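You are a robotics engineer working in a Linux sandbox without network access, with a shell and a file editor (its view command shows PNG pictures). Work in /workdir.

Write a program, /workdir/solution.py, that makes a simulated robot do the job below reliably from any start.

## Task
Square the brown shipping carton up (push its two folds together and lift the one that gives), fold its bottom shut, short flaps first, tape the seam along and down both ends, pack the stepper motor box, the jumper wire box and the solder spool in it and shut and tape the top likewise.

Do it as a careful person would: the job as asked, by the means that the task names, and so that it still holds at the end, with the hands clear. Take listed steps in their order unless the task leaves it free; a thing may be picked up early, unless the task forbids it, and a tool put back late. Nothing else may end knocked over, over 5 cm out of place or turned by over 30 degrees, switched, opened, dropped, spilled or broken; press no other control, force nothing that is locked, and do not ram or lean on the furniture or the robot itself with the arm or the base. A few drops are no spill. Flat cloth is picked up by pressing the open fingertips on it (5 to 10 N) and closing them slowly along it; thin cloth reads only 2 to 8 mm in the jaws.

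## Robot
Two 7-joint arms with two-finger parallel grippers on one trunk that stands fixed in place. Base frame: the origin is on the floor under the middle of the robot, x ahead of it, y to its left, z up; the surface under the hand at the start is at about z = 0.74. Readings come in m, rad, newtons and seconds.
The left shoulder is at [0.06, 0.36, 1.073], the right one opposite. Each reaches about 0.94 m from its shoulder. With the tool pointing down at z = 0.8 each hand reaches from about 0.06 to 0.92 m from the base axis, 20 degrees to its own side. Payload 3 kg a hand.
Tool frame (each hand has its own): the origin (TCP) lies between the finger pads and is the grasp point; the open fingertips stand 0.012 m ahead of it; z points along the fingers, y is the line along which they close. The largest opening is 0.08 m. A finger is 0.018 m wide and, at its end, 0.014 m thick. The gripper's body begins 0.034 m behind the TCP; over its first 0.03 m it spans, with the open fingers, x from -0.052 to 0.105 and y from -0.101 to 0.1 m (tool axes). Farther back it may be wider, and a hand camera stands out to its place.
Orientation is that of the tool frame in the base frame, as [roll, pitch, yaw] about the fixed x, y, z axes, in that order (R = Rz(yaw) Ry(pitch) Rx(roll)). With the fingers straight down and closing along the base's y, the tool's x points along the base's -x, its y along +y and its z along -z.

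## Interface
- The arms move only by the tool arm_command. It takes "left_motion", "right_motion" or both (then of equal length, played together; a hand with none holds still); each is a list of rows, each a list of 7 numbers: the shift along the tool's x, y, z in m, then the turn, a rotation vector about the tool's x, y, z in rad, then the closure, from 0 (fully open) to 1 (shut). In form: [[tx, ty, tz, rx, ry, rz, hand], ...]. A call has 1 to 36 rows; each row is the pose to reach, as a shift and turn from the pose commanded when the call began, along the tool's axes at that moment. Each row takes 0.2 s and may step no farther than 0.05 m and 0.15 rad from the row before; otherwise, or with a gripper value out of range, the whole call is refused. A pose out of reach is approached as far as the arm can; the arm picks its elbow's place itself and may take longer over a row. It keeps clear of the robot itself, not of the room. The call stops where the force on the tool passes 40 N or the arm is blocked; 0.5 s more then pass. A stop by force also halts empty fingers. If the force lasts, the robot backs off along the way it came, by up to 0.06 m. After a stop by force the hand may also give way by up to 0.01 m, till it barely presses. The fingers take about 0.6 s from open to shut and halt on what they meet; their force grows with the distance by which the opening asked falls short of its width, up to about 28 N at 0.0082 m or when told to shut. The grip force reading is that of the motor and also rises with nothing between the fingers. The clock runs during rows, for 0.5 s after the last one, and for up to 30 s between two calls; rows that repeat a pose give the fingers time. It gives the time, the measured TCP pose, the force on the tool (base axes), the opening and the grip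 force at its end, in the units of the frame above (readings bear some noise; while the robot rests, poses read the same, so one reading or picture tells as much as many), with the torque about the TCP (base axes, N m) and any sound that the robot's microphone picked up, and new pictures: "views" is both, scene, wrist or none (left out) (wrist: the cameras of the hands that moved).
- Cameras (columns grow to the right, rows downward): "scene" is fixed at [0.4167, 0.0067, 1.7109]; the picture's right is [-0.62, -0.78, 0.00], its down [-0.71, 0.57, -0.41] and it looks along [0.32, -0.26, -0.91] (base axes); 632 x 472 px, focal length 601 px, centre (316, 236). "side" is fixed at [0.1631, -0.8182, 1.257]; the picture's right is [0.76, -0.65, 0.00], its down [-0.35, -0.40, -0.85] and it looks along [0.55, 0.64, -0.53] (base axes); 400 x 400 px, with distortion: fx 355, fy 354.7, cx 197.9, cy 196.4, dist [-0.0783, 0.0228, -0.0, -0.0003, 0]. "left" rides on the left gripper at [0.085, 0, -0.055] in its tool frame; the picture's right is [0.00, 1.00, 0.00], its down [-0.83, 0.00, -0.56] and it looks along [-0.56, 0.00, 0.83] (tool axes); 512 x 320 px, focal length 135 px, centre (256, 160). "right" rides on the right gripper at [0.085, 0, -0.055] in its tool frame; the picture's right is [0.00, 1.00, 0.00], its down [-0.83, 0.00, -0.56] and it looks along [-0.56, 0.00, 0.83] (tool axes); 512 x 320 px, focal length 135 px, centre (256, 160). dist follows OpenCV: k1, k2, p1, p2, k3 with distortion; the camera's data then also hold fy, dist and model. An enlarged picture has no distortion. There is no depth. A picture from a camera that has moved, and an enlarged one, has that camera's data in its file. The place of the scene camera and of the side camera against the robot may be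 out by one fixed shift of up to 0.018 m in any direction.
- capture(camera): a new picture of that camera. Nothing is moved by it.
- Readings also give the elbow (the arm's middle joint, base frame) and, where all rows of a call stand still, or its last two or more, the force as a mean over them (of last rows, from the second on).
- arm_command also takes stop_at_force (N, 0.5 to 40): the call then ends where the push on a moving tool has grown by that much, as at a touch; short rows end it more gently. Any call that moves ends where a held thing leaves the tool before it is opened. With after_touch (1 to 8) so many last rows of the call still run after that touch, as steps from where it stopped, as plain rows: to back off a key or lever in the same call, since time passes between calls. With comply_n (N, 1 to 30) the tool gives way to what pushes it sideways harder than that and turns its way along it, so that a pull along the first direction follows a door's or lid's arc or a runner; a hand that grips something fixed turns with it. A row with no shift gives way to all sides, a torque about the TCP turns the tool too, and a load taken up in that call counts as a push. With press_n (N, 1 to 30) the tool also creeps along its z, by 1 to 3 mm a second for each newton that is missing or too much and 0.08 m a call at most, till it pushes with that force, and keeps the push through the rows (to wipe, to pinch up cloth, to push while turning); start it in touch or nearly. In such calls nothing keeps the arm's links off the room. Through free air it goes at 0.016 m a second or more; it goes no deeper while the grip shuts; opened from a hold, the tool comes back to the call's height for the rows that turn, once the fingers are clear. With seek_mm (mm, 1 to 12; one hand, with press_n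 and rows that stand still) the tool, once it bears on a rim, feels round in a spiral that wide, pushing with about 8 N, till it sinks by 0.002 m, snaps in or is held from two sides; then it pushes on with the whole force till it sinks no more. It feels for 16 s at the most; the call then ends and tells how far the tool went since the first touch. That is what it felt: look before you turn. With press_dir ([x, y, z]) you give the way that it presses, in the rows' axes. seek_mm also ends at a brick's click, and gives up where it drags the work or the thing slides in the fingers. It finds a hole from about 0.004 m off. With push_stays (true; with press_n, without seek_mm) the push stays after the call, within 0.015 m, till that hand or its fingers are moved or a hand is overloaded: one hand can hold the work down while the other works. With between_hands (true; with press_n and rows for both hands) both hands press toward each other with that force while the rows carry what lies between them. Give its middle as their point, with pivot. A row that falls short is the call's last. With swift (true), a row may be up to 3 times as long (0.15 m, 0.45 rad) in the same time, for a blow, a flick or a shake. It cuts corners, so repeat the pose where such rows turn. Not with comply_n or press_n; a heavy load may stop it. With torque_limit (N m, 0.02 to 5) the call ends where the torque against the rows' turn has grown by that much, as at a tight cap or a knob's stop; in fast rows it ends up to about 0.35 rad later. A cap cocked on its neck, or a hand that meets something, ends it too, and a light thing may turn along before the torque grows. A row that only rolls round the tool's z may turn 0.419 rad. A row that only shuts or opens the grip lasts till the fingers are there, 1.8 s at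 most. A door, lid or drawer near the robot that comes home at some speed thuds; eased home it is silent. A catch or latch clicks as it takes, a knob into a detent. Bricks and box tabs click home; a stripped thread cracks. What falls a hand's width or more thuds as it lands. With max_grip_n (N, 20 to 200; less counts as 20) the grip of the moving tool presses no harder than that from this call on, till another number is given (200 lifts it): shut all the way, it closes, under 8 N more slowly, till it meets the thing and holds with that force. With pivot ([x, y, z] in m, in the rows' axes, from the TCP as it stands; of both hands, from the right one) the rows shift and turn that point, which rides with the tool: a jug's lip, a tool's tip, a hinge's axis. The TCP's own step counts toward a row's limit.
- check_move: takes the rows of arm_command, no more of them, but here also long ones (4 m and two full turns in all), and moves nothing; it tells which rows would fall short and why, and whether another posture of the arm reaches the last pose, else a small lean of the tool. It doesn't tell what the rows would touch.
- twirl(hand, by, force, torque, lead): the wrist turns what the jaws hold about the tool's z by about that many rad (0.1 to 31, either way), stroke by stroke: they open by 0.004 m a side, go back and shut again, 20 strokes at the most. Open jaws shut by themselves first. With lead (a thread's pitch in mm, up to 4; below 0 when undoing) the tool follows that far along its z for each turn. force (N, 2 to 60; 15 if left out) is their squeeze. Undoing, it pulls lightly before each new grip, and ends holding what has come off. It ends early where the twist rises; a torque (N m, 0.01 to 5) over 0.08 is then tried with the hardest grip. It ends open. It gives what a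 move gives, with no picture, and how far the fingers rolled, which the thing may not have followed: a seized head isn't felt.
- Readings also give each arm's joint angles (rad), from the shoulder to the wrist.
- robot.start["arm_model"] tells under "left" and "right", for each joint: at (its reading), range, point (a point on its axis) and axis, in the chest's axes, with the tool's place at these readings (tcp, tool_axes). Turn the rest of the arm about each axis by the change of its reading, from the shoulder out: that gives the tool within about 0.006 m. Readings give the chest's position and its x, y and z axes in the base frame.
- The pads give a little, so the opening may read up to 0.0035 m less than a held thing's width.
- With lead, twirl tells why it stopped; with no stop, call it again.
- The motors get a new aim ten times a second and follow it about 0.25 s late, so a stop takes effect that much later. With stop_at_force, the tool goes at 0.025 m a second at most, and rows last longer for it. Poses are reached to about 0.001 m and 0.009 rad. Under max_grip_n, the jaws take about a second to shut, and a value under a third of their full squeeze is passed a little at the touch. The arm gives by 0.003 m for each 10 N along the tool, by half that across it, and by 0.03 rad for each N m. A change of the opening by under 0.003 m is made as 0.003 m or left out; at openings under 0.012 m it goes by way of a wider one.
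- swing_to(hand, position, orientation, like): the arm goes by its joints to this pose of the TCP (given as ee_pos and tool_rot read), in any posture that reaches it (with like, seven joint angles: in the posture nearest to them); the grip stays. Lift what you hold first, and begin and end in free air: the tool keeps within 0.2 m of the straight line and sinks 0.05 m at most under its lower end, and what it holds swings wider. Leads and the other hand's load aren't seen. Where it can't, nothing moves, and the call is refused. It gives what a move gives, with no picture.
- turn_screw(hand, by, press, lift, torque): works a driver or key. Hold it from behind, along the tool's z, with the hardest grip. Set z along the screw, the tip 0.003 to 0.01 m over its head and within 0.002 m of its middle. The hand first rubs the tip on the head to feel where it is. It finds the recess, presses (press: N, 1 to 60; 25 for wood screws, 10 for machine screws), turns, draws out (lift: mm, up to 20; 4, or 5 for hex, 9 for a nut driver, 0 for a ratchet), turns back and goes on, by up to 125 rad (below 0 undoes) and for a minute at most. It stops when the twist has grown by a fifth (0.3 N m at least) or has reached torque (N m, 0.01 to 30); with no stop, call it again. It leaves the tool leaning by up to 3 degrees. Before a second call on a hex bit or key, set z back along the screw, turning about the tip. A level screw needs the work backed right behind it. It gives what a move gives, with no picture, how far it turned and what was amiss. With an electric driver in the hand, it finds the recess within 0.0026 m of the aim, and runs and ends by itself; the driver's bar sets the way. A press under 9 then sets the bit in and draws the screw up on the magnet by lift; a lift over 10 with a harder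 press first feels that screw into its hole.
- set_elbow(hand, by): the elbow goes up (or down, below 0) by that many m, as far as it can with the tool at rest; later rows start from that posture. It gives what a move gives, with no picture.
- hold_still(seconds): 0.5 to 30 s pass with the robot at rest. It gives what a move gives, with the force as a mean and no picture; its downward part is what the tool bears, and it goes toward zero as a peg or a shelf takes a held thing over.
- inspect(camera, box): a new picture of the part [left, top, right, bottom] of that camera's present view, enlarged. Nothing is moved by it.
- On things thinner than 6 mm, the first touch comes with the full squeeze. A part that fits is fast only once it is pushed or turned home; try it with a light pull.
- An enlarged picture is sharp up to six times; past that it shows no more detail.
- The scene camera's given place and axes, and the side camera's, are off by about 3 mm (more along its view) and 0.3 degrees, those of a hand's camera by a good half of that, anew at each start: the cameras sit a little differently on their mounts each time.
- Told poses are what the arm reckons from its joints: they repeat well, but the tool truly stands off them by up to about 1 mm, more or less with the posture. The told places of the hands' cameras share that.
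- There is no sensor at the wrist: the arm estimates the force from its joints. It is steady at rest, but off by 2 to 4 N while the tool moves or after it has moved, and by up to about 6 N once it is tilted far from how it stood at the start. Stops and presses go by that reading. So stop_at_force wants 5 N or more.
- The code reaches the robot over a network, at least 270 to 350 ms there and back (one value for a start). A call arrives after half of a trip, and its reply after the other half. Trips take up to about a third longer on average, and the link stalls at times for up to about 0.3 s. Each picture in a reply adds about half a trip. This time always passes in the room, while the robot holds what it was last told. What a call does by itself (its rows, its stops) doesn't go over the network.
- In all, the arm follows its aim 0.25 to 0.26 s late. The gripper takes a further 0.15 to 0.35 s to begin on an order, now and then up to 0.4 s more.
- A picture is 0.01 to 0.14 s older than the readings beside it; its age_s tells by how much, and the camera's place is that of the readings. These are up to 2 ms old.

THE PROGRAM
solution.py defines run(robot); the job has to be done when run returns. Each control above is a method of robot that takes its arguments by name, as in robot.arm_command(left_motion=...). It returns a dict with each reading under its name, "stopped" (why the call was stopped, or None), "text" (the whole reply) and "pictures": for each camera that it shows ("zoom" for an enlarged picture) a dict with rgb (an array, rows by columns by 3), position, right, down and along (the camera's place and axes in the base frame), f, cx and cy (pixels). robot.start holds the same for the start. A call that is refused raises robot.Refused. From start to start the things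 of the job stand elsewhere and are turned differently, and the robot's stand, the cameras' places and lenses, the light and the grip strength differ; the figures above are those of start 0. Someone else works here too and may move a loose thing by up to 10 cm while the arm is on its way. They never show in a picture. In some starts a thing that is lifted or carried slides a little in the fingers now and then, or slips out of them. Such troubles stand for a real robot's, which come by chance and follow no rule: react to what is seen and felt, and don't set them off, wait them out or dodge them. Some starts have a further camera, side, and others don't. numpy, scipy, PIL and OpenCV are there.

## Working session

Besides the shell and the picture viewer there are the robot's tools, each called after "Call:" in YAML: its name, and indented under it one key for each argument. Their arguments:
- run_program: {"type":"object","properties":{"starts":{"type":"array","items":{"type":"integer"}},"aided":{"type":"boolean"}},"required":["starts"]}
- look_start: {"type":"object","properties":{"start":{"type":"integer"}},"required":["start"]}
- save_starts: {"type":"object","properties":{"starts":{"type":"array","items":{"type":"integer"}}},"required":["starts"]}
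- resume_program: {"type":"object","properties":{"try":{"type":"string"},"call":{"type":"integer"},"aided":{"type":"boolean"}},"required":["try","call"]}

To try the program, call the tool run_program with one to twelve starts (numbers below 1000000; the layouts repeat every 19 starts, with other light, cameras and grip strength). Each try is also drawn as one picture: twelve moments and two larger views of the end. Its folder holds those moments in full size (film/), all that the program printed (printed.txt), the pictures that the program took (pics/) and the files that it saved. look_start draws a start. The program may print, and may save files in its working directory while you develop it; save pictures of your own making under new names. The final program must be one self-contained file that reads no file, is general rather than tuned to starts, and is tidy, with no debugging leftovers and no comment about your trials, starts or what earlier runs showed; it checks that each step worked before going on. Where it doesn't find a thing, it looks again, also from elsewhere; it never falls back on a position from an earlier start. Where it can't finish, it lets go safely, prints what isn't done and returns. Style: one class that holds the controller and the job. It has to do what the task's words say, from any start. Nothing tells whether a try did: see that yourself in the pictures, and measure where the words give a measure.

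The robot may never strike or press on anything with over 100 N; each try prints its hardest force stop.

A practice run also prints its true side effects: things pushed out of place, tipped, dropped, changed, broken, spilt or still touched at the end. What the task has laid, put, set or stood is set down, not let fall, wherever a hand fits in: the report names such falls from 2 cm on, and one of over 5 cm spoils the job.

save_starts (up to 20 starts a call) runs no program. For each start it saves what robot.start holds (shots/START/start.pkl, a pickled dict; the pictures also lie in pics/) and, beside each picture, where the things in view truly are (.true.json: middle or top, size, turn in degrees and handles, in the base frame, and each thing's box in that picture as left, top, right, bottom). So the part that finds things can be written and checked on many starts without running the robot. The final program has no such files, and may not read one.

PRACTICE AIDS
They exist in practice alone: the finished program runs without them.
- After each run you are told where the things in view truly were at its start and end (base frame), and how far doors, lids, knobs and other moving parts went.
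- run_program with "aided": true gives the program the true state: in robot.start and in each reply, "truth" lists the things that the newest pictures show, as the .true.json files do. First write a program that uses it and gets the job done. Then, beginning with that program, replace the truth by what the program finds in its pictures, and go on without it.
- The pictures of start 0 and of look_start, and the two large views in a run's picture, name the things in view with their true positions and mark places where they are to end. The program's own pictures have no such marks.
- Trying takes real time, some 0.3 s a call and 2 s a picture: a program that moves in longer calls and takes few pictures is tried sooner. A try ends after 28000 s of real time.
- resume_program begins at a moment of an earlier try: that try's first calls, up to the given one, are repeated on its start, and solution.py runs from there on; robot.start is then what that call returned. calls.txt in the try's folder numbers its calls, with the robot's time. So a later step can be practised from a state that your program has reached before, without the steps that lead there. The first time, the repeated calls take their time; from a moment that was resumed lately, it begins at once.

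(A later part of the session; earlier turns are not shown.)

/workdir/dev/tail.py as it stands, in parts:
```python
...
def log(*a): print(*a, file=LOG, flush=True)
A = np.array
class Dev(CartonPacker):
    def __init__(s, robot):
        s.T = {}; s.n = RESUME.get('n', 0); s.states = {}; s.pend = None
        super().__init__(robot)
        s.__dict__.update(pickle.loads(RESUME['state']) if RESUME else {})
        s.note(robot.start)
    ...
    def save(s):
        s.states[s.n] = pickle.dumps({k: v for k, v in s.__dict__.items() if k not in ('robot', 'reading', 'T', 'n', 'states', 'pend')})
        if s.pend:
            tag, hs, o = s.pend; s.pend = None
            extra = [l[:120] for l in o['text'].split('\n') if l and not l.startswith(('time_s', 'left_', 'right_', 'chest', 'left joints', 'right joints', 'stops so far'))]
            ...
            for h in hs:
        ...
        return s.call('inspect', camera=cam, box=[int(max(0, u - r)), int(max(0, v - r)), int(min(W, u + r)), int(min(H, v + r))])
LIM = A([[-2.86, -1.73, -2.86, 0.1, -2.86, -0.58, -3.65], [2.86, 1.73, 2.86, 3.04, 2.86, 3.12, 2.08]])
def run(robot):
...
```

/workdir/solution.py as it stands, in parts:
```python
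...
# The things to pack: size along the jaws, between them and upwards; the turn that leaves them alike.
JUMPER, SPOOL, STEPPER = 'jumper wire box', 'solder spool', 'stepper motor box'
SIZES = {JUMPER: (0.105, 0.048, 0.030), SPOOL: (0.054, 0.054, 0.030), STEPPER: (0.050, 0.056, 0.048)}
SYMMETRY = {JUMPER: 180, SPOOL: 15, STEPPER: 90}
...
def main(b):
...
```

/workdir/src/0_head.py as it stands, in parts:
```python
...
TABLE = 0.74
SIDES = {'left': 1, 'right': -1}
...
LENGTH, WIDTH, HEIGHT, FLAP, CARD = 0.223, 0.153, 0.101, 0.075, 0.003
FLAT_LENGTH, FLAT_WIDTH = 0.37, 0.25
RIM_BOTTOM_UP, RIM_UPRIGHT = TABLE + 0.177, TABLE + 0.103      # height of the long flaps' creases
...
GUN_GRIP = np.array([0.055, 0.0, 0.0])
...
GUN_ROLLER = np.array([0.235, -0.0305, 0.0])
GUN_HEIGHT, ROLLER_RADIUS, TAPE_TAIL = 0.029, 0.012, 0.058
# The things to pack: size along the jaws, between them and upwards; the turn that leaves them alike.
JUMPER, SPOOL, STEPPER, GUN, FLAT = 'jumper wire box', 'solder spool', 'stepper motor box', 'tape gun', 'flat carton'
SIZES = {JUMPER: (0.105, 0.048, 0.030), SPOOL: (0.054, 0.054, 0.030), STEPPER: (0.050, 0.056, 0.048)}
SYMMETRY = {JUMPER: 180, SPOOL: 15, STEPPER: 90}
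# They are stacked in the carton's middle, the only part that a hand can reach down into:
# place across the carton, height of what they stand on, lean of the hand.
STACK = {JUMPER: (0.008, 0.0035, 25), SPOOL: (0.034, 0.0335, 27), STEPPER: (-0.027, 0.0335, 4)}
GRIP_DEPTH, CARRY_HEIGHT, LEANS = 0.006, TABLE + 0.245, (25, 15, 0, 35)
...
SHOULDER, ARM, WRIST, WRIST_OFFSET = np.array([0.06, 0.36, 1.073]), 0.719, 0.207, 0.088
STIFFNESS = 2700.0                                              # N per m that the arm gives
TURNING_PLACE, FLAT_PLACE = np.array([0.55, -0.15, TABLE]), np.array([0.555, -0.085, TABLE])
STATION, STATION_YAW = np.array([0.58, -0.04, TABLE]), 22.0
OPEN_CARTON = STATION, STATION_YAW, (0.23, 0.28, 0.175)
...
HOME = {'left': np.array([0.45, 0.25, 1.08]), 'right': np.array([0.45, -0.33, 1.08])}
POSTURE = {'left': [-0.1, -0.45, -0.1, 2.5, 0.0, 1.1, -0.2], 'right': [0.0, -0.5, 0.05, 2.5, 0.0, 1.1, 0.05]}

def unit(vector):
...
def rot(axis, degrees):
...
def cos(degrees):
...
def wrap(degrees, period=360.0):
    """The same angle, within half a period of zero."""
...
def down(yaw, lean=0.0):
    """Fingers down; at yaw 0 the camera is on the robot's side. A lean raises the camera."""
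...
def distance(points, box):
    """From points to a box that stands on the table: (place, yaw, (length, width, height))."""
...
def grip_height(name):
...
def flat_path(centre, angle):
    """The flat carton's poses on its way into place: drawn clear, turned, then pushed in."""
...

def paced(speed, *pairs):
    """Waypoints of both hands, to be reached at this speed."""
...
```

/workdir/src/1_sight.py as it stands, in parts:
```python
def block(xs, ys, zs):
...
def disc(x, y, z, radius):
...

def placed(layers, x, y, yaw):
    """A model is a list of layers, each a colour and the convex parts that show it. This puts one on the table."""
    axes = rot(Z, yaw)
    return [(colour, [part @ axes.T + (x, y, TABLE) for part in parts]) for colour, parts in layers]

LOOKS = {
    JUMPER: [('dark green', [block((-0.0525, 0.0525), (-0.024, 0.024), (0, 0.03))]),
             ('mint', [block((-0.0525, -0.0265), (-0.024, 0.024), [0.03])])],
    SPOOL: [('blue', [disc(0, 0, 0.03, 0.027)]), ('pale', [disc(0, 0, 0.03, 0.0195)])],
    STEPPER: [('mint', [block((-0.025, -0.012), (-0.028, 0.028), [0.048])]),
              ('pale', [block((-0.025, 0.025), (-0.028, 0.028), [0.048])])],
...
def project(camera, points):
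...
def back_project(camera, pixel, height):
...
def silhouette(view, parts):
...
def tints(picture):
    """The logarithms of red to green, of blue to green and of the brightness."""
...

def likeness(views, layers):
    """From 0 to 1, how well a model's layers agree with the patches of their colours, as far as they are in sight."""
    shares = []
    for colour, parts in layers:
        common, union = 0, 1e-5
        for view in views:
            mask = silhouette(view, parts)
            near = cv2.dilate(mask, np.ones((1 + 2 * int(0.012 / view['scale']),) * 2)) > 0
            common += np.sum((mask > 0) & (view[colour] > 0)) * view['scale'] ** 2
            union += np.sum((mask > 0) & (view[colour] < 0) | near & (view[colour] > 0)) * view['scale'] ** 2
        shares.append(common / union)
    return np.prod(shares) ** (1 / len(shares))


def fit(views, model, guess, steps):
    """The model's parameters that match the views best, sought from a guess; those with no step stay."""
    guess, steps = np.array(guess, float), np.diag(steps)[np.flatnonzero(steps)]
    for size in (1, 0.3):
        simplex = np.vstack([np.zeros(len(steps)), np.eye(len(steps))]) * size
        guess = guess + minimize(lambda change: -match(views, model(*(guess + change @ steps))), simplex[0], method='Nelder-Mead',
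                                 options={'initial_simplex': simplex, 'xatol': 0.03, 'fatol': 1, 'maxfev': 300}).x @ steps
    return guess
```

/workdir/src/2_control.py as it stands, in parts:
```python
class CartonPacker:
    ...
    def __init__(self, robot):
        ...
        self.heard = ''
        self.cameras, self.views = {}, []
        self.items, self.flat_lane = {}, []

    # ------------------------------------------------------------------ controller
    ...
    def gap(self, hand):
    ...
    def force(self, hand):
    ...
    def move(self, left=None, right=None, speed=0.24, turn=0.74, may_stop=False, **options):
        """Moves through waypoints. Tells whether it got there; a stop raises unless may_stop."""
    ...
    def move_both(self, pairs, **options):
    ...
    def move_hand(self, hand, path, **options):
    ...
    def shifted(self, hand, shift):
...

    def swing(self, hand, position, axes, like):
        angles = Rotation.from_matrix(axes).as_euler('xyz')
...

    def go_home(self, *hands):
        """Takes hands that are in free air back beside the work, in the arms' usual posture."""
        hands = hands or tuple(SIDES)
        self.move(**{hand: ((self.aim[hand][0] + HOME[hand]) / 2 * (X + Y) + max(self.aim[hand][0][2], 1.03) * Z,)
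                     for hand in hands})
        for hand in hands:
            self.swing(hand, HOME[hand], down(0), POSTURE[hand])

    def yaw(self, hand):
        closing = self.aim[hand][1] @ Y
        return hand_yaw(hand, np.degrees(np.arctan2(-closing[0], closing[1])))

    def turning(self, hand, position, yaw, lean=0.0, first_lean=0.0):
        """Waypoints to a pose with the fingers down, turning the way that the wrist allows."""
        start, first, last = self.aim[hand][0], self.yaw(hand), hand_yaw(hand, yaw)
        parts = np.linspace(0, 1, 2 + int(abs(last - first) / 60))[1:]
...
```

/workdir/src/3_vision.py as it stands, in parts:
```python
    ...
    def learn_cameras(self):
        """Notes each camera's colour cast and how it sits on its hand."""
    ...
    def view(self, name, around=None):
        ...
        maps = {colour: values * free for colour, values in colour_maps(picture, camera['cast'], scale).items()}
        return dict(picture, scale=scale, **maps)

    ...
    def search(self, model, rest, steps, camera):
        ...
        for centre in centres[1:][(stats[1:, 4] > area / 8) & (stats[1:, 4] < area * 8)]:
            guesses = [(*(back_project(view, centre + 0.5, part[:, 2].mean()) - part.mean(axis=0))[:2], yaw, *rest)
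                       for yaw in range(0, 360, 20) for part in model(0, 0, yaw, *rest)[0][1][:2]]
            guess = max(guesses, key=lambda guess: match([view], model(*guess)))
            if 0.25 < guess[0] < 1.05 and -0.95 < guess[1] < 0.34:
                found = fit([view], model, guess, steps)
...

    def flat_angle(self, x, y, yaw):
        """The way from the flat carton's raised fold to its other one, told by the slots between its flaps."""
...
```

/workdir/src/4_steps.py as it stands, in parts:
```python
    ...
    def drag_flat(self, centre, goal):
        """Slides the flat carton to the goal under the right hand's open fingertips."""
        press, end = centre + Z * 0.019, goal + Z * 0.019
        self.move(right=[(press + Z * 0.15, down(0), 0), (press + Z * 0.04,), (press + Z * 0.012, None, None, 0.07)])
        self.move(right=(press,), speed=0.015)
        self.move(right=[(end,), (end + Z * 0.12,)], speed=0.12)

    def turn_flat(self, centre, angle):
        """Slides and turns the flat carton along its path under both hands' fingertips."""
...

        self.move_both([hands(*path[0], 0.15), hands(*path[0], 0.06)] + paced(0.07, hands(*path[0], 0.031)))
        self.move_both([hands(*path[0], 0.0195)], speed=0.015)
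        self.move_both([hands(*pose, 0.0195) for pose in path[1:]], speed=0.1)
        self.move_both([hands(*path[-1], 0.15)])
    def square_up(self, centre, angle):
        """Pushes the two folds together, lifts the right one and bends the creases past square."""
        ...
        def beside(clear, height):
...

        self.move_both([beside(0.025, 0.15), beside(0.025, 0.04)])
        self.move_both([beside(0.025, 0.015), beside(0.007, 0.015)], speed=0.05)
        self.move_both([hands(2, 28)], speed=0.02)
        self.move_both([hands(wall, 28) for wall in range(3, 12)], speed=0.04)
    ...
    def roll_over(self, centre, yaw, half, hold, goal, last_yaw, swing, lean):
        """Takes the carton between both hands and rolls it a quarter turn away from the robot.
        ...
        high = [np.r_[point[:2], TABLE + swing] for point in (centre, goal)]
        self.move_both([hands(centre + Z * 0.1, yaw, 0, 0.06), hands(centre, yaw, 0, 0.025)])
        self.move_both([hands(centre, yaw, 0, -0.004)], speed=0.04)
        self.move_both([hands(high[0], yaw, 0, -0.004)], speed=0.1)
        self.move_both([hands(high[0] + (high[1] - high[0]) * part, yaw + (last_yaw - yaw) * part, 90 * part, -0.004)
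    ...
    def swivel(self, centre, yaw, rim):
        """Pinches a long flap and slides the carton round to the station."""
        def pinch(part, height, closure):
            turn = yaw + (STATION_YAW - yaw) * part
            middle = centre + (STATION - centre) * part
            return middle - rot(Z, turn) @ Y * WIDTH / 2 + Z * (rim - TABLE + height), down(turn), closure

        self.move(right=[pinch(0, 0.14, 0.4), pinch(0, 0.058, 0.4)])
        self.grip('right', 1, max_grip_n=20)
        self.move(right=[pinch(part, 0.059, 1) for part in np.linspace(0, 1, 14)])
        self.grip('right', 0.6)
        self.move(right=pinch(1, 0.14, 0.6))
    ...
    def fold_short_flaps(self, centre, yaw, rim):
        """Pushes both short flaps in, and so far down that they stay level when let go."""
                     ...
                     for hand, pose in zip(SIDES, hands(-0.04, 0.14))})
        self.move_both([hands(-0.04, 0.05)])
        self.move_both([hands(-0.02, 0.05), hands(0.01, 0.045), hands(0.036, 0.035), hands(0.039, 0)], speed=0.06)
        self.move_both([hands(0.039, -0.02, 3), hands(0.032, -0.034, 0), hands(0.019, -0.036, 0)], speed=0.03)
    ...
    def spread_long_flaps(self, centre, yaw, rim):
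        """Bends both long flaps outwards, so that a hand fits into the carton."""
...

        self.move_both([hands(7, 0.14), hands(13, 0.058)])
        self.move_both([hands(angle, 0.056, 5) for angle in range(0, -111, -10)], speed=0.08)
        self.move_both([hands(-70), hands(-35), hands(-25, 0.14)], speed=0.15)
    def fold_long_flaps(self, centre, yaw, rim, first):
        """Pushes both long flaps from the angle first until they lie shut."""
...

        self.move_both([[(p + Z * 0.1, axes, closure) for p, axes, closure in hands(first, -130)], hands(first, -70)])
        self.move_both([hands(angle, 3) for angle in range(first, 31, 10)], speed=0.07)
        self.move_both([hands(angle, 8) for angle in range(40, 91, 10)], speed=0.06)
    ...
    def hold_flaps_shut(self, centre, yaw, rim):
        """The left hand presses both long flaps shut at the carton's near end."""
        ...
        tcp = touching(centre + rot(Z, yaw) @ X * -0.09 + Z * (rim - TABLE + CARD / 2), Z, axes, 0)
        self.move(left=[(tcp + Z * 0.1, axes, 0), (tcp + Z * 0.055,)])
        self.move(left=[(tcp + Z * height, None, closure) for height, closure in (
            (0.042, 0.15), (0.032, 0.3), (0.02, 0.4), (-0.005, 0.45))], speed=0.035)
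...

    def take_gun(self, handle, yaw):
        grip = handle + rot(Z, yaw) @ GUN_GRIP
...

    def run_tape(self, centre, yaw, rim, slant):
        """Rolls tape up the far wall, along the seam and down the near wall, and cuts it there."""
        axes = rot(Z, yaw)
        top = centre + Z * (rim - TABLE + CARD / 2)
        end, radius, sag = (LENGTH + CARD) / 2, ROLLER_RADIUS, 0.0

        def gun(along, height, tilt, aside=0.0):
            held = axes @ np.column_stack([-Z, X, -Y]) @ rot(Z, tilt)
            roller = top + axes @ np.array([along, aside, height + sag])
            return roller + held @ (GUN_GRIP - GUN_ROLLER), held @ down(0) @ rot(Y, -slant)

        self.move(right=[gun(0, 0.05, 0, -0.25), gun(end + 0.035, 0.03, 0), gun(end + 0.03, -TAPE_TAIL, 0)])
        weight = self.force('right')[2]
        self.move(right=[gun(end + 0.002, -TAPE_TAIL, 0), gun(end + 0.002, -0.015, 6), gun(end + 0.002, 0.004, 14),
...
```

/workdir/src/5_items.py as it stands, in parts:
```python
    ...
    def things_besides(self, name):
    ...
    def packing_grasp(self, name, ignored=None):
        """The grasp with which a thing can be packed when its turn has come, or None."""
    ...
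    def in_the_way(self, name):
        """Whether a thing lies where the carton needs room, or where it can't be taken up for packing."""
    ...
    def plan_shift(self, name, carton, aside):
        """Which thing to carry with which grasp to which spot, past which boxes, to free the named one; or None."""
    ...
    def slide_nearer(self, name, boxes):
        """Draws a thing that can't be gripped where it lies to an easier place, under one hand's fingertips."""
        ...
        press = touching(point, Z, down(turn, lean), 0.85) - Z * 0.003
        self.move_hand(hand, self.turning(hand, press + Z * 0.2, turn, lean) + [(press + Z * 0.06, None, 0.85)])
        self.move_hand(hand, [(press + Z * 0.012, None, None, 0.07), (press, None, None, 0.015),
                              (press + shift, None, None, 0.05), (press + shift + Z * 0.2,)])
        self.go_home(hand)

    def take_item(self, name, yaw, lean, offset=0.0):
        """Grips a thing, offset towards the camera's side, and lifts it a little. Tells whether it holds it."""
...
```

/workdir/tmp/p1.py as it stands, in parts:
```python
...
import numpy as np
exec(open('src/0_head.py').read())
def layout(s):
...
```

```bash
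cd /workdir; python3 - <<'P'
s=open('src/1_sight.py').read()
s=s.replace("""    SPOOL: [('blue', [disc(0, 0, 0.03, 0.027)]), ('pale', [disc(0, 0, 0.03, 0.0195)])],""",
"""    SPOOL: [('blue', [np.r_[disc(0, 0, 0.03, 0.027)[[k - 1, k]], disc(0, 0, 0.03, 0.02)[[k - 1, k]]] for k in range(24)]),
            ('pale', [disc(0, 0, 0.03, 0.0195)])],""")
s=s.replace("""def placed(layers, x, y, yaw):""","""def placed(layers, x, y, yaw, height=0.0):""").replace("+ (x, y, TABLE) for part in parts]) for colour","+ (x, y, TABLE + height) for part in parts]) for colour")
old=s[s.index("def likeness"):s.index("def fit(")]
s=s.replace(old,'''def likeness(views, layers):
    """From 0 to 1, how well a model's layers agree with the patches of their colours, as far as they are in sight."""
    shares = []
    for colour, parts in layers:
        common, union, seen = 0, 1e-6, 0
        for view in views:
            inside = silhouette(view, parts) > 0
            near = cv2.dilate(np.uint8(inside), np.ones((1 + 2 * int(0.01 / view['scale']),) * 2)) > 0
            common += np.sum(inside & (view[colour] > 0)) * view['scale'] ** 2
            union += np.sum(inside & (view[colour] < 0) | near & (view[colour] > 0)) * view['scale'] ** 2
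            seen = max(seen, np.sum(inside & (view[colour] != 0)) / (np.sum(inside) + 20))
        shares.append(common / union * min(1, seen / 0.35))
    return np.prod(shares) ** (1 / len(shares))


def handle_slant(view):
    """By how much the gun's handle has tipped in the jaws, from where its edges meet; None if by too much to tell."""
    red, middle = view['red'][:175] > 0, int(view['cx'])
    rows = np.flatnonzero(red[:, middle - 8:middle + 8].all(axis=1))
    if len(rows) < 120:
        return None
    planes = []
    for edge in (middle - np.argmin(red[rows, middle::-1], axis=1), middle + np.argmin(red[rows, middle:], axis=1)):
        dx, dy, x, y = cv2.fitLine(np.float32(np.c_[edge, rows]), cv2.DIST_L1, 0, 0.01, 0.01).ravel()
        planes.append(np.cross([dx, dy, 0], [x - view['cx'], y - view['cy'], view['f']]))
    way = np.cross(*planes)
    return np.degrees(np.arctan(way[2] / way[1])) - CAMERA_PITCH


''')
open('src/1_sight.py','w').write(s)
h=open('src/0_head.py').read()
h=h.replace("STIFFNESS = 2700.0  ","CAMERA_PITCH = 34.0\nSTIFFNESS = 2700.0  ")
h=h.replace("POSTURE = {","LOOKOUTS = {'left': [(0.45, 0.25, 1.08), (0.62, 0.1, 1.1), (0.33, 0.36, 1.12)],\n            'right': [(0.45, -0.33, 1.08), (0.5, -0.56, 1.05), (0.33, -0.42, 1.12)]}\nPOSTURE = {")
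open('src/0_head.py','w').write(h)
v=open('src/3_vision.py').read()
v=v.replace("""        return dict(picture, scale=scale, **maps)""","""        return dict(picture, scale=scale, free=free, **maps)""")
v=v.replace("""            guesses = [(*(back_project(view, centre + 0.5, part[:, 2].mean()) - part.mean(axis=0))[:2], yaw, *rest)
                       for yaw in range(0, 360, 20) for part in model(0, 0, yaw, *rest)[0][1][:2]]
""","""            guesses = []
            for yaw in range(0, 360, 20):
                parts = model(0, 0, yaw, *rest)[0][1]
                for anchor in (parts[0].mean(axis=0), parts[-1].mean(axis=0), np.vstack(parts).mean(axis=0)):
                    guesses.append((*(back_project(view, centre + 0.5, anchor[2]) - anchor)[:2], yaw, *rest))
""")
v=v.replace("if 0.25 < guess[0] < 1.05 and -0.95 < guess[1] < 0.34:","if 0.3 < guess[0] < 1.05 and -0.95 < guess[1] < 0.33:")
old=v[v.index("    def flat_angle"):]
v=v.replace(old,'''    def locate(self, what, model, rest, steps, hands, guess=None):
        """A model's parameters, measured near the guess, else sought all over the table and from other places too."""
        if guess is not None:
            found, sure = self.measure(model, guess, steps, hands)
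            if sure > SURE.get(what, 0.8):
                return found
        for places in zip(*(LOOKOUTS[hand] for hand in hands)):
            self.move(**{hand: [(np.r_[self.aim[hand][0][:2], max(self.aim[hand][0][2], 1.03)],), (np.array(place), down(0))]
                         for hand, place in zip(hands, places)})
            for camera in ('scene', *hands):
                rough, sure = self.search(model, rest, steps, camera)
                if sure > SURE.get(what, 0.8):
                    found, sure = self.measure(model, rough, steps, hands)
                    if sure > SURE.get(what, 0.8):
                        return found
        raise LookupError(f'the {what} is not to be seen')

    def find(self, name, hands, near=None):
        """The (place, yaw) of a thing that lies on the table."""
        steps = (0.015, 0.015, 6) if name == FLAT else (0.006, 0.006, 8 * (name != SPOOL))
        self.sought = partial(placed, LOOKS[name])
        self.found = self.locate(name, self.sought, (), steps, hands, near and (*near[0][:2], near[1]))
        return np.r_[self.found[:2], TABLE], self.found[2]

    def find_flat(self, near=None):
        """The flat carton's centre and the way from its raised fold to the other, told by the slots between its flaps."""
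        def slot(angle):
            points = block(np.arange(0.02, 0.05, 0.001), np.r_[-0.115:-0.06:0.005, 0.065:0.12:0.005], [0.008])
            depth = 0
            for view in self.views:
                pixels = np.float32(project(view, centre + points @ rot(Z, -angle)) - 0.5).reshape(30, -1, 2)
                in_sight = cv2.remap(view['free'], pixels, None, cv2.INTER_NEAREST).all(axis=0)
                if in_sight.sum() > 4:
                    profile = np.median(cv2.remap(tints(view)[..., 2], pixels, None, cv2.INTER_LINEAR)[:, in_sight], axis=1)
                    depth += min(np.median(profile[:6]), np.median(profile[-6:])) - profile.min()
            return depth

        centre, yaw = self.find(FLAT, tuple(SIDES), near)
        return centre, 90 + wrap(max((yaw, yaw + 180), key=slot) - 90)

    def find_standing(self, rim, short, long):
        """Measures the standing carton, whose flaps should be at these angles. Gives (centre, yaw, short, long)."""
        self.sought = partial(standing_carton, rim)
        self.found = self.locate('carton', self.sought, (0, short, long), (0.008, 0.008, 4, 4, 25, 25), tuple(SIDES),
                                 (*self.carton[0][:2], self.carton[1], 0, short, long))
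        self.carton = np.r_[self.found[:2], TABLE], self.carton[1] + wrap(self.found[2] - self.carton[1], 180)
        return *self.carton, *self.found[4:]

    def confirm(self, *hands):
        """With hands about to touch the thing that was found last, makes sure that it is still there."""
        steps = np.r_[0.006, 0.006, np.zeros(len(self.found) - 2)]
        found, sure = self.measure(self.sought, self.found, steps, hands or tuple(SIDES))
        if sure < 0.5 or np.linalg.norm(found - self.found) > 0.012:
            raise RuntimeError('the thing has been moved')
''')
open('src/3_vision.py','w').write(v)
h=open('src/0_head.py').read()
h=h.replace("# They are stacked","SURE = {JUMPER: 0.7, SPOOL: 0.5, STEPPER: 0.62, GUN: 0.7}         # the likeness from which a thing counts as seen\n# They are stacked")
open('src/0_head.py','w').write(h)
c=open('src/2_control.py').read()
c=c.replace("self.cameras, self.views = {}, []\n        self.items, self.flat_lane = {}, []","self.cameras, self.views = {}, []\n        self.sought = self.found = self.flat = self.carton = self.gun = None\n        self.items, self.flat_lane = {}, []")
open('src/2_control.py','w').write(c)

t=open('src/4_steps.py').read()
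def rep(a,b):
    global t
    assert t.count(a)==1,(a,t.count(a)); t=t.replace(a,b)
rep("""        self.move(right=[(press + Z * 0.15, down(0), 0), (press + Z * 0.04,), (press + Z * 0.012, None, None, 0.07)])
        self.move(right=(press,), speed=0.015)
""","""        self.move(right=(press + Z * 0.15, down(0), 0))
        self.confirm()
        self.move(right=[(press + Z * 0.04,), (press + Z * 0.012, None, None, 0.07), (press, None, None, 0.015)])
""")
rep("""        self.move_both([hands(*path[0], 0.15), hands(*path[0], 0.06)] + paced(0.07, hands(*path[0], 0.031)))
        self.move_both([hands(*path[0], 0.0195)], speed=0.015)
""","""        self.move_both([hands(*path[0], 0.15), hands(*path[0], 0.09)])
        self.confirm()
        self.move_both(paced(0.1, hands(*path[0], 0.031)) + paced(0.015, hands(*path[0], 0.0195)))
""")
rep("""        self.move_both([beside(0.025, 0.15), beside(0.025, 0.04)])
        self.move_both([beside(0.025, 0.015), beside(0.007, 0.015)], speed=0.05)
""","""        self.move_both([beside(0.025, 0.15), beside(0.025, 0.08)])
        self.confirm()
        self.move_both([beside(0.025, 0.04)] + paced(0.05, beside(0.025, 0.015), beside(0.007, 0.015)))
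""")
rep("""        self.move_both([hands(centre + Z * 0.1, yaw, 0, 0.06), hands(centre, yaw, 0, 0.025)])
        self.move_both([hands(centre, yaw, 0, -0.004)], speed=0.04)
""","""        self.move_both([hands(centre + Z * 0.1, yaw, 0, 0.07)])
        self.confirm()
        self.move_both([hands(centre, yaw, 0, 0.025)])
        free = self.force('left') - self.force('right')
        self.move_both([hands(centre, yaw, 0, -0.004)], speed=0.04)
        if (self.force('left') - self.force('right') - free) @ rot(Z, yaw) @ Y < 6:
            raise RuntimeError('the carton is not between the hands')
""")
rep("""        self.move(right=[pinch(0, 0.14, 0.4), pinch(0, 0.058, 0.4)])
        self.grip('right', 1, max_grip_n=20)
        self.move(right=[pinch(part, 0.059, 1) for part in np.linspace(0, 1, 14)])
""","""        self.move(right=pinch(0, 0.14, 0.4))
        self.confirm()
        self.move(right=pinch(0, 0.058, 0.4))
        self.grip('right', 1, max_grip_n=20)
        self.move(right=[pinch(part, 0.059, 1) for part in np.r_[np.linspace(0, 1.3, 18), np.linspace(1.3, 1, 5)]])
""")
rep("middle = centre + (STATION - centre) * part","middle = centre + (STATION - centre) * min(part, 1)")
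rep("""        self.move_both([hands(-0.04, 0.05)])
""","""        self.confirm()
        self.move_both([hands(-0.04, 0.05)])
""")
rep("""        self.move_both([hands(7, 0.14), hands(13, 0.058)])
""","""        self.move_both([hands(7, 0.14)])
        self.confirm()
        self.move_both([hands(13, 0.058)])
""")
rep("""        self.move_both([[(p + Z * 0.1, axes, closure) for p, axes, closure in hands(first, -130)], hands(first, -70)])
""","""        self.move_both([[(p + Z * 0.1, axes, closure) for p, axes, closure in hands(first, -130)]])
        self.confirm()
        self.move_both([hands(first, -70)])
""")
rep("""        self.move(left=[(tcp + Z * 0.1, axes, 0), (tcp + Z * 0.055,)])
""","""        self.move(left=(tcp + Z * 0.11, axes, 0))
        self.confirm()
        self.move(left=(tcp + Z * 0.055,))
""")
old=t[t.index("    def take_gun"):t.index("    def run_tape")]
t=t.replace(old,'''    def take_gun(self, place, yaw):
        """Grips the gun's handle and lifts it. Tells whether it is still in the hand."""
        grip = place + rot(Z, yaw) @ GUN_GRIP + Z * GUN_HEIGHT
        self.move(right=[(grip + Z * 0.03, down(yaw), 0.2), (grip, None, None, 0.06)])
        self.grip('right', 1, max_grip_n=200)
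        return self.carry('right', [(grip + Z * 0.02, None, None, 0.05), (grip + Z * 0.06, None, None, 0.12), (grip + Z * 0.2,)])

    def put_gun_back(self):
        place, yaw = self.gun
        grip = place + rot(Z, yaw) @ GUN_GRIP + Z * GUN_HEIGHT
        if self.carry('right', [(grip + Z * 0.2, down(yaw)), (grip + Z * 0.09,)]):
            self.carry('right', [(grip + Z * 0.015, None, None, 0.06), (grip, None, None, 0.025)])
        self.grip('right', 0.2)
        self.move(right=self.shifted('right', Z * 0.12))

''')
open('src/4_steps.py','w').write(t)

t=open('src/5_items.py').read()
old=t[t.index("    def take_item"):]
t=t.replace(old,'''    def take_item(self, name, yaw, lean):
        """Looks at a thing from close by, grips it and lifts it a little."""
        place, first = self.items[name]
        self.move(left=self.turning('left', np.r_[place[:2], CARRY_HEIGHT], yaw, lean)
                  + [(place + grip_height(name) + Z * 0.065, None, 0)])
        self.items[name] = self.find(name, ['left'], self.items[name])
        turn = wrap(self.items[name][1] - first, SYMMETRY[name])
        if np.linalg.norm(self.items[name][0] - place) > 0.012 or abs(turn) > 10:
            raise RuntimeError(f'the {name} has been moved')
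        tcp = self.items[name][0] + grip_height(name)
        self.move(left=[(tcp + Z * 0.065, down(yaw + turn, lean)), (tcp + Z * 0.03,), (tcp, None, None, 0.06)])
        self.grip('left', 1, max_grip_n=20)
        self.carry_item([(tcp + Z * 0.02, None, None, 0.05)])

    def carry_item(self, path):
        if not self.carry('left', path):
            raise RuntimeError('the thing is no longer in the fingers')

    def set_down(self, tcp):
        """Lowers the thing in the left hand until it stands, and lets go of it."""
        self.move(left=(tcp - Z * 0.006,), speed=0.02, stop_at_force=6, may_stop=True)
        self.grip('left', 0)
        self.move(left=[self.shifted('left', Z * 0.03) + (None, None, 0.08), (np.r_[tcp[:2], CARRY_HEIGHT],)])

    def shift_item(self, name, grasp, spot, boxes):
        """Carries a thing to a spot, no higher than it has to."""
        self.take_item(name, *grasp)
        start, end = self.items[name][0], spot[0]
        track = np.linspace(start, end, 30)
        in_line = [box[2][2] for box in boxes if distance(track, box).min() < 0.13]
        lift = grip_height(name) + Z * (max(in_line, default=0) + 0.018)
        turn = spot[1] - grasp[0]
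        self.carry_item([(start + lift,)] + self.turning('left', end + lift, spot[1], grasp[1], grasp[1], start + lift)
                        + [(end + grip_height(name) + Z * 0.015, None, None, 0.1)])
        self.set_down(end + grip_height(name))
        self.items[name] = end, self.items[name][1] + turn

    def make_way(self, name, carton, aside):
        """Makes one move towards getting a thing out of the carton's way, or to where it can be taken up."""
        plan = self.plan_shift(name, carton, aside)
        if plan:
            self.shift_item(*plan)
        else:
            self.slide_nearer(name, self.things_besides(name) + [carton])
        self.go_home()

    def lower_into(self, name):
        """Carries the thing in the left hand into the carton."""
        across, floor, lean = STACK[name]
        centre, yaw = self.carton
        above = np.r_[self.aim['left'][0][:2], CARRY_HEIGHT]
        tcp = centre + rot(Z, yaw) @ Y * across + Z * floor + grip_height(name)
        self.carry_item([(above,)] + self.turning('left', np.r_[tcp[:2], CARRY_HEIGHT], yaw - 90, lean, lean, above))
        self.carry_item([(tcp + Z * 0.07, None, None, 0.15), (tcp + Z * 0.025, None, None, 0.04)])
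        self.set_down(tcp)
''')
rep("""self.turning(hand, press + Z * 0.2, turn, lean) + [(press + Z * 0.06, None, 0.85)])
""","""self.turning(hand, press + Z * 0.2, turn, lean) + [(press + Z * 0.07, None, 0.85)])
        self.sought, self.found = partial(placed, LOOKS[name]), np.r_[place[:2], yaw]
        self.confirm(hand)
""")
rep("""(press + shift + Z * 0.2,)])
        self.go_home(hand)
""","""(press + shift + Z * 0.2,)])
        self.items[name] = place + shift, yaw
""")
open('src/5_items.py','w').write(t)

t=open('src/2_control.py').read()
rep("lean=0.0, first_lean=0.0):","lean=0.0, first_lean=0.0, start=None):")
rep("start, first, last = self.aim[hand][0], self.yaw(hand)","start, first, last = self.aim[hand][0] if start is None else start, self.yaw(hand)")
rep("""    def swing(self""","""    def holds(self, hand):
        return self.closure[hand] == 1 and self.gap(hand) > 0.012

    def carry(self, hand, path):
        \"\"\"Moves a hand that holds a thing. Tells whether it got there with it.\"\"\"
        return self.holds(hand) and self.move_hand(hand, path, may_stop=True) and self.holds(hand)

    def swing(self""")
old=t[t.index("    def go_home"):t.index("    def yaw(")]
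t=t.replace(old,'''    def go_home(self, *hands):
        """Takes hands that are in free air back beside the work, in the arms' usual posture."""
        hands = [hand for hand in hands or SIDES if np.linalg.norm(self.aim[hand][0] - HOME[hand]) > 0.005]
        if hands:
            self.move(**{hand: ((self.aim[hand][0] + HOME[hand]) / 2 * (X + Y) + max(self.aim[hand][0][2], 1.03) * Z, None, 0)
                         for hand in hands})
        for hand in hands:
            self.swing(hand, HOME[hand], down(0), POSTURE[hand])

''')
open('src/2_control.py','w').write(t)
P
cat > src/6_job.py <<'P'

    # ------------------------------------------------------------------ the job
    # Each stage first looks. It tells True if it sees its work done, and otherwise works on it.

    def clear_space(self):
        self.flat = self.find_flat(self.flat)
        path = flat_path(*self.flat)
        self.flat_lane = [(*pose, (FLAT_LENGTH, FLAT_WIDTH, 0.013)) for pose in path + flat_path(*path[-1])]
        self.items = {name: self.find(name, ['left'], self.items.get(name)) for name in STACK}
        self.go_home()
        waiting = [name for name in STACK if self.in_the_way(name)]
        if waiting:
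            return self.make_way(waiting[0], self.flat_lane[0], aside=True)
        centre, angle = self.flat = self.find_flat(self.flat)
        if abs(angle - 90) < 6 and np.linalg.norm(centre - FLAT_PLACE) < 0.012:
            return True
        if np.linalg.norm((centre - SHOULDER)[:2]) > 0.77:
            self.drag_flat(centre, TURNING_PLACE)
            self.flat = TURNING_PLACE, angle
        else:
            self.turn_flat(centre, angle)
            self.flat = path[-1]
        self.go_home()

    def find_lying(self):
        """The middle of the squared carton's walls and its angle, or None if it doesn't stand square on its side."""
        centre, angle = self.flat
        guess = (*(centre + rot(Z, angle) @ X * (FLAT_LENGTH - LENGTH) / 2)[:2], angle, 80)
        self.sought = lying_carton
        self.found, sure = self.measure(lying_carton, guess, (0.01, 0.01, 4, 10), tuple(SIDES))
        x, y, angle, wall = self.found
        if sure > 0.85 and 65 < wall < 115:
            return np.array([x, y, TABLE]) - rot(Z, angle) @ X * WIDTH * cos(wall) / 2, angle

    def square_carton(self):
        if self.find_lying():
            return True
        if self.clear_space():
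            self.square_up(*self.flat)
            self.go_home()

    def turn_bottom_up(self):
        lying = self.find_lying()
        if not lying:
            return bool(self.find_standing(RIM_BOTTOM_UP, 0, 0))
        self.carton = STATION, 90
        self.roll_over(lying[0] + Z * 0.0785, lying[1] - 90, 0.113, Z * 0.042, STATION + Z * 0.126, 0, 0.165, 0)
        self.go_home()

    def line_up(self):
        centre, yaw, _, _ = self.find_standing(RIM_BOTTOM_UP, 0, 0)
        if abs(yaw - STATION_YAW) < 8 and np.linalg.norm(centre - STATION) < 0.02:
            return True
        self.swivel(centre, yaw, RIM_BOTTOM_UP)
        self.carton = STATION, STATION_YAW
        self.go_home()

    def open_wide(self, rim):
        centre, yaw, _, long = self.find_standing(rim, 0, -25)
        if long < -35:
            return True
        self.spread_long_flaps(centre, yaw, rim)
        self.go_home()

    def shut_short_flaps(self, rim):
        centre, yaw, short, _ = self.find_standing(rim, 30, -50)
        if short > 55:
            return True
        self.fold_short_flaps(centre, yaw, rim)
        self.go_home()

    def shut_long_flaps(self, rim):
        centre, yaw, _, long = self.find_standing(rim, 88, -5)
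        if long > 25:
            return True
        self.fold_long_flaps(centre, yaw, rim, int(long) - 6)
        self.go_home()

    def fetch_gun(self, centre, yaw, rim):
        """Brings the gun, straight in the jaws, to the carton's far end. Gives its slant in them."""
        seen, self.gun = self.gun, None
        for _ in range(10):
            seen = self.find(GUN, ['right'], seen)
            for _ in range(3):
                hover = seen[0] + rot(Z, seen[1]) @ GUN_GRIP + Z * 0.13
                self.move(right=(hover, down(seen[1]), 0))
                seen = self.find(GUN, ['right'], seen)
                if np.linalg.norm(seen[0] + rot(Z, seen[1]) @ GUN_GRIP + Z * 0.13 - self.aim['right'][0]) < 0.02:
                    break
            self.gun = self.gun or seen
            if self.take_gun(*seen) and self.carry('right', [gun_pose(centre, yaw, rim, 0, 0.05, 0, aside=-0.25)]):
                slant = handle_slant(self.view('right'))
                if slant is not None and abs(slant) < 8:
                    return slant
            self.put_gun_back()
        raise RuntimeError('the tape gun does not stay straight in the fingers')

    def tape_seam(self, rim):
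        centre, yaw, _, long = self.find_standing(rim, 88, 60)
        if long > 75:
            return True
        self.hold_flaps_shut(centre, yaw, rim)
        self.run_tape(centre, yaw, rim, self.fetch_gun(centre, yaw, rim))
        self.put_gun_back()
        self.go_home()

    def turn_upright(self):
        centre, yaw, _, _ = self.find_standing(RIM_BOTTOM_UP, 90, 90)
        self.roll_over(centre + Z * 0.126, yaw, 0.078, 0 * Z, STATION + Z * 0.113, STATION_YAW, 0.182, 15)
        self.sought, self.found = partial(placed, LOOKS[ON_END]), np.r_[STATION[:2], STATION_YAW]
        self.roll_over(STATION + Z * 0.113, STATION_YAW, 0.078, Z * 0.01 - X * 0.03, STATION + Z * 0.052, STATION_YAW, 0.14, 15)
        self.carton = STATION, STATION_YAW
        self.go_home()
        return bool(self.find_standing(RIM_UPRIGHT, 0, 0))

    def pack(self, name):
        centre, yaw, _, _ = self.find_standing(RIM_UPRIGHT, 0, -50)
        across, floor, _ = STACK[name]
        if name not in self.items:
            return True
        grasp = self.packing_grasp(name)
        if not grasp:
            return self.make_way(name, OPEN_CARTON, aside=False)
        self.take_item(name, *grasp)
        self.lower_into(name)
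        del self.items[name]
        self.go_home()

    def stages(self):
        closing = {rim: [(f"fold the {end}'s short flaps", partial(self.shut_short_flaps, rim)),
                         (f"fold the {end}'s long flaps", partial(self.shut_long_flaps, rim)),
                         (f'tape the {end}', partial(self.tape_seam, rim))]
                   for rim, end in ((RIM_BOTTOM_UP, 'bottom'), (RIM_UPRIGHT, 'top'))}
        return [('make room and lay the carton ready', self.clear_space), ('square the carton up', self.square_carton),
                ('turn it bottom up', self.turn_bottom_up), ('line it up', self.line_up),
                ("open the bottom's long flaps", partial(self.open_wide, RIM_BOTTOM_UP)), *closing[RIM_BOTTOM_UP],
                ('turn it upright', self.turn_upright), ("open the top's long flaps", partial(self.open_wide, RIM_UPRIGHT)),
                *((f'pack the {name}', partial(self.pack, name)) for name in STACK), *closing[RIM_UPRIGHT]]

    def back_off(self):
        """Sets down what the hands hold and takes them clear."""
        if self.holds('right'):
            self.put_gun_back()
        if self.holds('left'):
            self.set_down(np.r_[self.aim['left'][0][:2], TABLE + 0.02])
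        self.move(**{hand: [(None, None, 0)] * 3 + [self.shifted(hand, Z * 0.1 * (self.aim[hand][0][2] < 1.03))] for hand in SIDES},
                  may_stop=True)
        self.go_home()

    def see_through(self, stage):
        troubles = 0
        for _ in range(14):
            try:
                if stage():
                    return
            except (RuntimeError, self.robot.Refused) as trouble:
                print(f'Starting over, since {trouble}.')
                troubles += 1
                if troubles > 5:
                    break
                self.back_off()
        raise RuntimeError('it failed again and again')
P
python3 - <<'P'
t=open('/workdir/src/4_steps.py').read()
old=t[t.index("    def run_tape"):t.index("        weight = self.force")]
t=t.replace(old,'''    def run_tape(self, centre, yaw, rim, slant):
        """Rolls tape up the far wall, along the seam and down the near wall, and cuts it there."""
        axes = rot(Z, yaw)
        top = centre + Z * (rim - TABLE + CARD / 2)
        end, radius, sag = (LENGTH + CARD) / 2, ROLLER_RADIUS, 0.0

        def gun(along, height, tilt, aside=0.0):
            return gun_pose(centre, yaw, rim, along, height + sag, tilt, aside, slant)

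        self.move(right=[gun(end + 0.035, 0.03, 0), gun(end + 0.03, -TAPE_TAIL, 0)])
''')
t=t.replace("range(first, 31, 10)], speed=0.07)","np.linspace(first, 30, 10)], speed=0.07)")
open('/workdir/src/4_steps.py','w').write(t)
h=open('/workdir/src/0_head.py').read()
h=h.replace('def paced(','''def gun_pose(centre, yaw, rim, along, height, tilt, aside=0.0, slant=0.0):
    """The hand's pose that brings the hanging gun's roller to a point, given from the middle of the carton's top."""
    held = rot(Z, yaw) @ np.column_stack([-Z, X, -Y]) @ rot(Z, tilt)
    roller = centre + rot(Z, yaw) @ np.array([along, aside, rim - TABLE + CARD / 2 + height])
    return roller + held @ (GUN_GRIP - GUN_ROLLER), held @ down(0) @ rot(Y, -slant)


def paced(''')
h=h.replace("JUMPER, SPOOL, STEPPER, GUN, FLAT = 'jumper wire box', 'solder spool', 'stepper motor box', 'tape gun', 'flat carton'","JUMPER, SPOOL, STEPPER = 'jumper wire box', 'solder spool', 'stepper motor box'\nGUN, FLAT, ON_END = 'tape gun', 'flat carton', 'carton on its end'")
open('/workdir/src/0_head.py','w').write(h)
s=open('/workdir/src/1_sight.py').read()
s=s.replace("    GUN: [(","    ON_END: [('brown', [block((-0.126, 0.053), (-0.078, 0.078), (0, 0.226))])],\n    GUN: [(")
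open('/workdir/src/1_sight.py','w').write(s)

d=open('/workdir/dev/tail.py').read()
d=d.replace("s.T = {}; s.n =","s.T = {}; s.stage_no = 0; s.n =").replace("not in ('robot', 'reading', 'T', 'n', 'states', 'pend')","not in ('robot', 'reading', 'T', 'n', 'states', 'pend', 'views', 'sought', 'vlog')")
d=d.replace("LIM = A(",'''    def tr(s, model, found):
        """truth against a fit"""
        T = {k: t for k, t in s.T.items() if t['n'] >= s.n - 2}; fn = getattr(model, 'func', model).__name__
        try:
            if fn == 'placed':
                name = [k for k, v in LOOKS.items() if v is model.args[0]][0]
                if name == FLAT:
                    w = T['c back wall']; a = A(w['pivot']); u = unit(np.cross(A(w['axis']) * [1, 1, 0], Z)); t = (*(a + .185 * u)[:2], np.degrees(np.arctan2(u[1], u[0]))); per = 180
                elif name == GUN: w = T['red tape gun']; t = (*w['handles'][0][:2], w['yaw']); per = 360
                elif name == ON_END: return name
                else: w = T[name]; t = (*w['centre'][:2], w['yaw'] - 90); per = 1 if name == SPOOL else 360
                extra = f" tilt{w['tilt']}" if w.get('tilt') else ''
            else:
                name = fn[:8]; per = 180; extra = ' T ' + ' '.join(''.join(w[0] for w in k.split()[1:]) + ':%.0f' % t['now'] for k, t in sorted(T.items()) if 'now' in t and (k == 'c back wall' or abs(t['now']) > 1.5 and 'flap' in k and abs(t['now'] - 90) > .7))
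                ws = [t for k, t in T.items() if 'wall' in k]; b = T['c back wall']; c = T['c']
                t = (*((A(b['centre']) + c['centre']) / 2)[:2], c['yaw'])
            return f"{name[:8]} err({(found[0] - t[0]) * 1e3:.0f},{(found[1] - t[1]) * 1e3:.0f},{wrap(found[2] - t[2], per):.1f}){extra}"
        except KeyError:
            if fn != 'placed' and 'c inside' in T:
                w = T['c inside']; return f"{name} err~({(found[0] - w['top'][0]) * 1e3:.0f},{(found[1] - w['top'][1]) * 1e3:.0f},{wrap(found[2] - w['yaw'], 180):.1f}){extra}"
            return name[:8] + (extra if fn != 'placed' else '')
    def measure(s, model, guess, steps, cameras):
        f, q = super().measure(model, guess, steps, cameras)
        who = traceback.extract_stack()[-2].name
        log(f"   m{s.n} {who[:4]} {''.join(c[0] for c in cameras)} q{q * 100:.0f} ({f[0]:.3f},{f[1]:.3f},{','.join('%.0f' % v for v in f[2:])}) d{np.hypot(*(f[:2] - A(guess[:2]))) * 1e3:.0f}", s.tr(model, f))
        if os.environ.get('DRAW', '1'):
            ims = []
            for v in s.views:
                im = np.ascontiguousarray(v['rgb'][..., ::-1]); im[v['free'] == 0] //= 2
                for _, parts in model(*f): cv2.drawContours(im, cv2.findContours(silhouette(v, parts), cv2.RETR_LIST, cv2.CHAIN_APPROX_NONE)[0], -1, (0, 255, 255), 1)
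                ims.append(cv2.resize(im, (512, 320)))
            if ims: cv2.imwrite(f'm{s.n:03d}.jpg', np.hstack(ims))
        return f, q
    def search(s, model, rest, steps, camera):
        f, q = super().search(model, rest, steps, camera)
        log(f"   s{s.n} {camera} q{q * 100:.0f}", '' if f is None else f"({f[0]:.3f},{f[1]:.3f},{f[2]:.0f}) " + s.tr(model, f)); return f, q
    def job(s, last=99):
        if not s.cameras: s.go_home(); s.learn_cameras()
        st = s.stages()
        for i in range(s.stage_no, min(last, len(st))):
            s.stage_no = i; s.save(); log(f'== {i} {st[i][0]} @{s.n} t{s.reading["time_s"]:.0f}'); s.see_through(st[i][1])
            if s.heard: log('   heard', s.heard.replace('heard: ', '')[:150]); s.heard = ''
        s.stage_no = i + 1; log('== DONE', s.n)
import os, builtins
def print(*a, **k):
    if k: return builtins.print(*a, **k)
    log('!!', *a)
LIM = A(''')
open('/workdir/dev/tail.py','w').write(d)
open('/workdir/dev/j.py','w').write("def main(b): b.job()\n")
P
cat > dev/brief.sh <<'E'
#!/bin/bash
# brief.sh run# [regex to keep]: the log without the plain moves
cd /workdir; for r in $1; do d=$(ls -d runs/${r}_* | tail -1); echo "$d $(tail -1 $d/calls.txt)"; grep -E "${2:-^[^#]|stopped|LIM|leant|reach|REFUSED}" $d/log.txt | grep -v 'set_down.*as much as was asked' | cut -c1-${W:-150}; done
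E
chmod +x dev/brief.sh; dev/build.sh dev/j.py && python3 -m pyflakes solution.py 2>/dev/null | head; wc -l src/*
```

```text
  161 src/0_head.py
  142 src/1_sight.py
  123 src/2_control.py
  133 src/3_vision.py
  217 src/4_steps.py
  148 src/5_items.py
  162 src/6_job.py
 1086 total
```

Call:
run_program:
  starts: [0]
  aided: true

```text
start 0: the program ran to its end; ended at 360 s after 224 calls; force stops 0; side effects: none; picture: runs/046_start0/film.png
truly, at the start (base frame, m): stepper motor box middle [0.596, -0.104, 0.764], turned 104.0 degrees; brown shipping carton inside top [0.626, -0.296, 0.818], turned -155.0 degrees; jumper wire box middle [0.719, 0.111, 0.755], turned -30.0 degrees; solder spool middle [0.747, -0.013, 0.755], turned 143.0 degrees; brown shipping carton back wall middle [0.508, -0.399, 0.751], turned to 178.0 degrees (shut 90.0, open 0.0); brown shipping carton right wall middle [0.476, -0.414, 0.744], turned to 2.0 degrees (shut 90.0, open 0.0); brown shipping carton right bottom flap middle [0.441, -0.337, 0.744], turned to -0.0 degrees (shut 90.0, open 0.0); brown shipping carton right top flap middle [0.512, -0.491, 0.744], turned to -0.0 degrees (shut 90.0, open 0.0); brown shipping carton back bottom flap middle [0.471, -0.318, 0.751], turned to 0.0 degrees (shut 90.0, open 0.0); brown shipping carton back top flap middle [0.545, -0.48, 0.751], turned to 0.0 degrees (shut 90.0, open 0.0); purple resistor block middle [0.662, 0.368, 0.765], turned -90.0 degrees; brown shipping carton front bottom flap middle [0.607, -0.256, 0.742], turned to 0.0 degrees (shut 90.0, open 0.0); brown shipping carton front top flap middle [0.681, -0.417, 0.742], turned to 0.0 degrees (shut 90.0, open 0.0); brown shipping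 carton left wall middle [0.676, -0.322, 0.748], turned to 2.0 degrees (shut 90.0, open 0.0); brown shipping carton left bottom flap middle [0.641, -0.245, 0.748], turned to 0.0 degrees (shut 90.0, open 0.0); brown shipping carton left top flap middle [0.712, -0.399, 0.748], turned to 0.0 degrees (shut 90.0, open 0.0)
truly, at the end (base frame, m): brown shipping carton middle [0.502, -0.038, 0.866], turned -90.0 degrees; stepper motor box middle [0.741, 0.069, 0.764], turned -45.0 degrees; brown shipping carton inside top [0.579, -0.038, 0.911], turned -90.0 degrees; jumper wire box middle [0.779, 0.2, 0.755], turned -90.0 degrees; solder spool middle [0.68, 0.21, 0.755], turned -65.0 degrees; brown shipping carton right bottom flap middle [0.578, -0.151, 0.951], turned to 0.0 degrees (shut 90.0, open 0.0); brown shipping carton left bottom flap middle [0.579, 0.072, 0.951], turned to 0.3 degrees (shut 90.0, open 0.0); brown shipping carton right wall middle [0.579, -0.151, 0.866], turned to 89.1 degrees (shut 90.0, open 0.0); brown shipping carton left wall middle [0.579, 0.072, 0.866], turned to 89.1 degrees (shut 90.0, open 0.0); brown shipping carton back bottom flap middle [0.656, -0.041, 0.955], turned to 0.1 degrees (shut 90.0, open 0.0); brown shipping carton right top flap middle [0.578, -0.151, 0.782], turned to -0.1 degrees (shut 90.0, open 0.0); brown shipping carton left top flap middle [0.579, 0.072, 0.782], turned to 0.0 degrees (shut 90.0, open 0.0); brown shipping carton back wall middle [0.656, -0.041, 0.866], turned to 90.9 degrees (shut 90.0, open 0.0); brown shipping carton front bottom flap middle [0.502, -0.038, 0.955], turned to 0.1 degrees (shut 90.0, open 0.0); brown shipping carton back top flap middle [0.655, -0.041, 0.778], turned to 0.5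 degrees (shut 90.0, open 0.0); purple resistor block middle [0.662, 0.368, 0.765], turned -90.0 degrees
truly, parts that move: brown shipping carton back wall turns from 90 (shut) to 0 (open) degrees: 178 at the start, 49 to 178 on the way, 90.9 at the end; brown shipping carton right wall turns from 90 (shut) to 0 (open) degrees: 2 at the start, 2 to 131 on the way, 89.1 at the end; brown shipping carton right bottom flap turns from 90 (shut) to 0 (open) degrees: -0 at the start, -0 to -0 on the way, 0 at the end; brown shipping carton right top flap turns from 90 (shut) to 0 (open) degrees: -0 at the start, -0.1 to -0 on the way, -0.1 at the end; brown shipping carton back bottom flap turns from 90 (shut) to 0 (open) degrees: 0 at the start, 0 to 0.1 on the way, 0.1 at the end; brown shipping carton back top flap turns from 90 (shut) to 0 (open) degrees: 0 at the start, 0 to 0.5 on the way, 0.5 at the end; brown shipping carton front bottom flap turns from 90 (shut) to 0 (open) degrees: 0 at the start, 0 to 0.1 on the way, 0.1 at the end; brown shipping carton front top flap turns from 90 (shut) to 0 (open) degrees: 0 at the start, 0 to 0.1 on the way, 0.1 at the end
```

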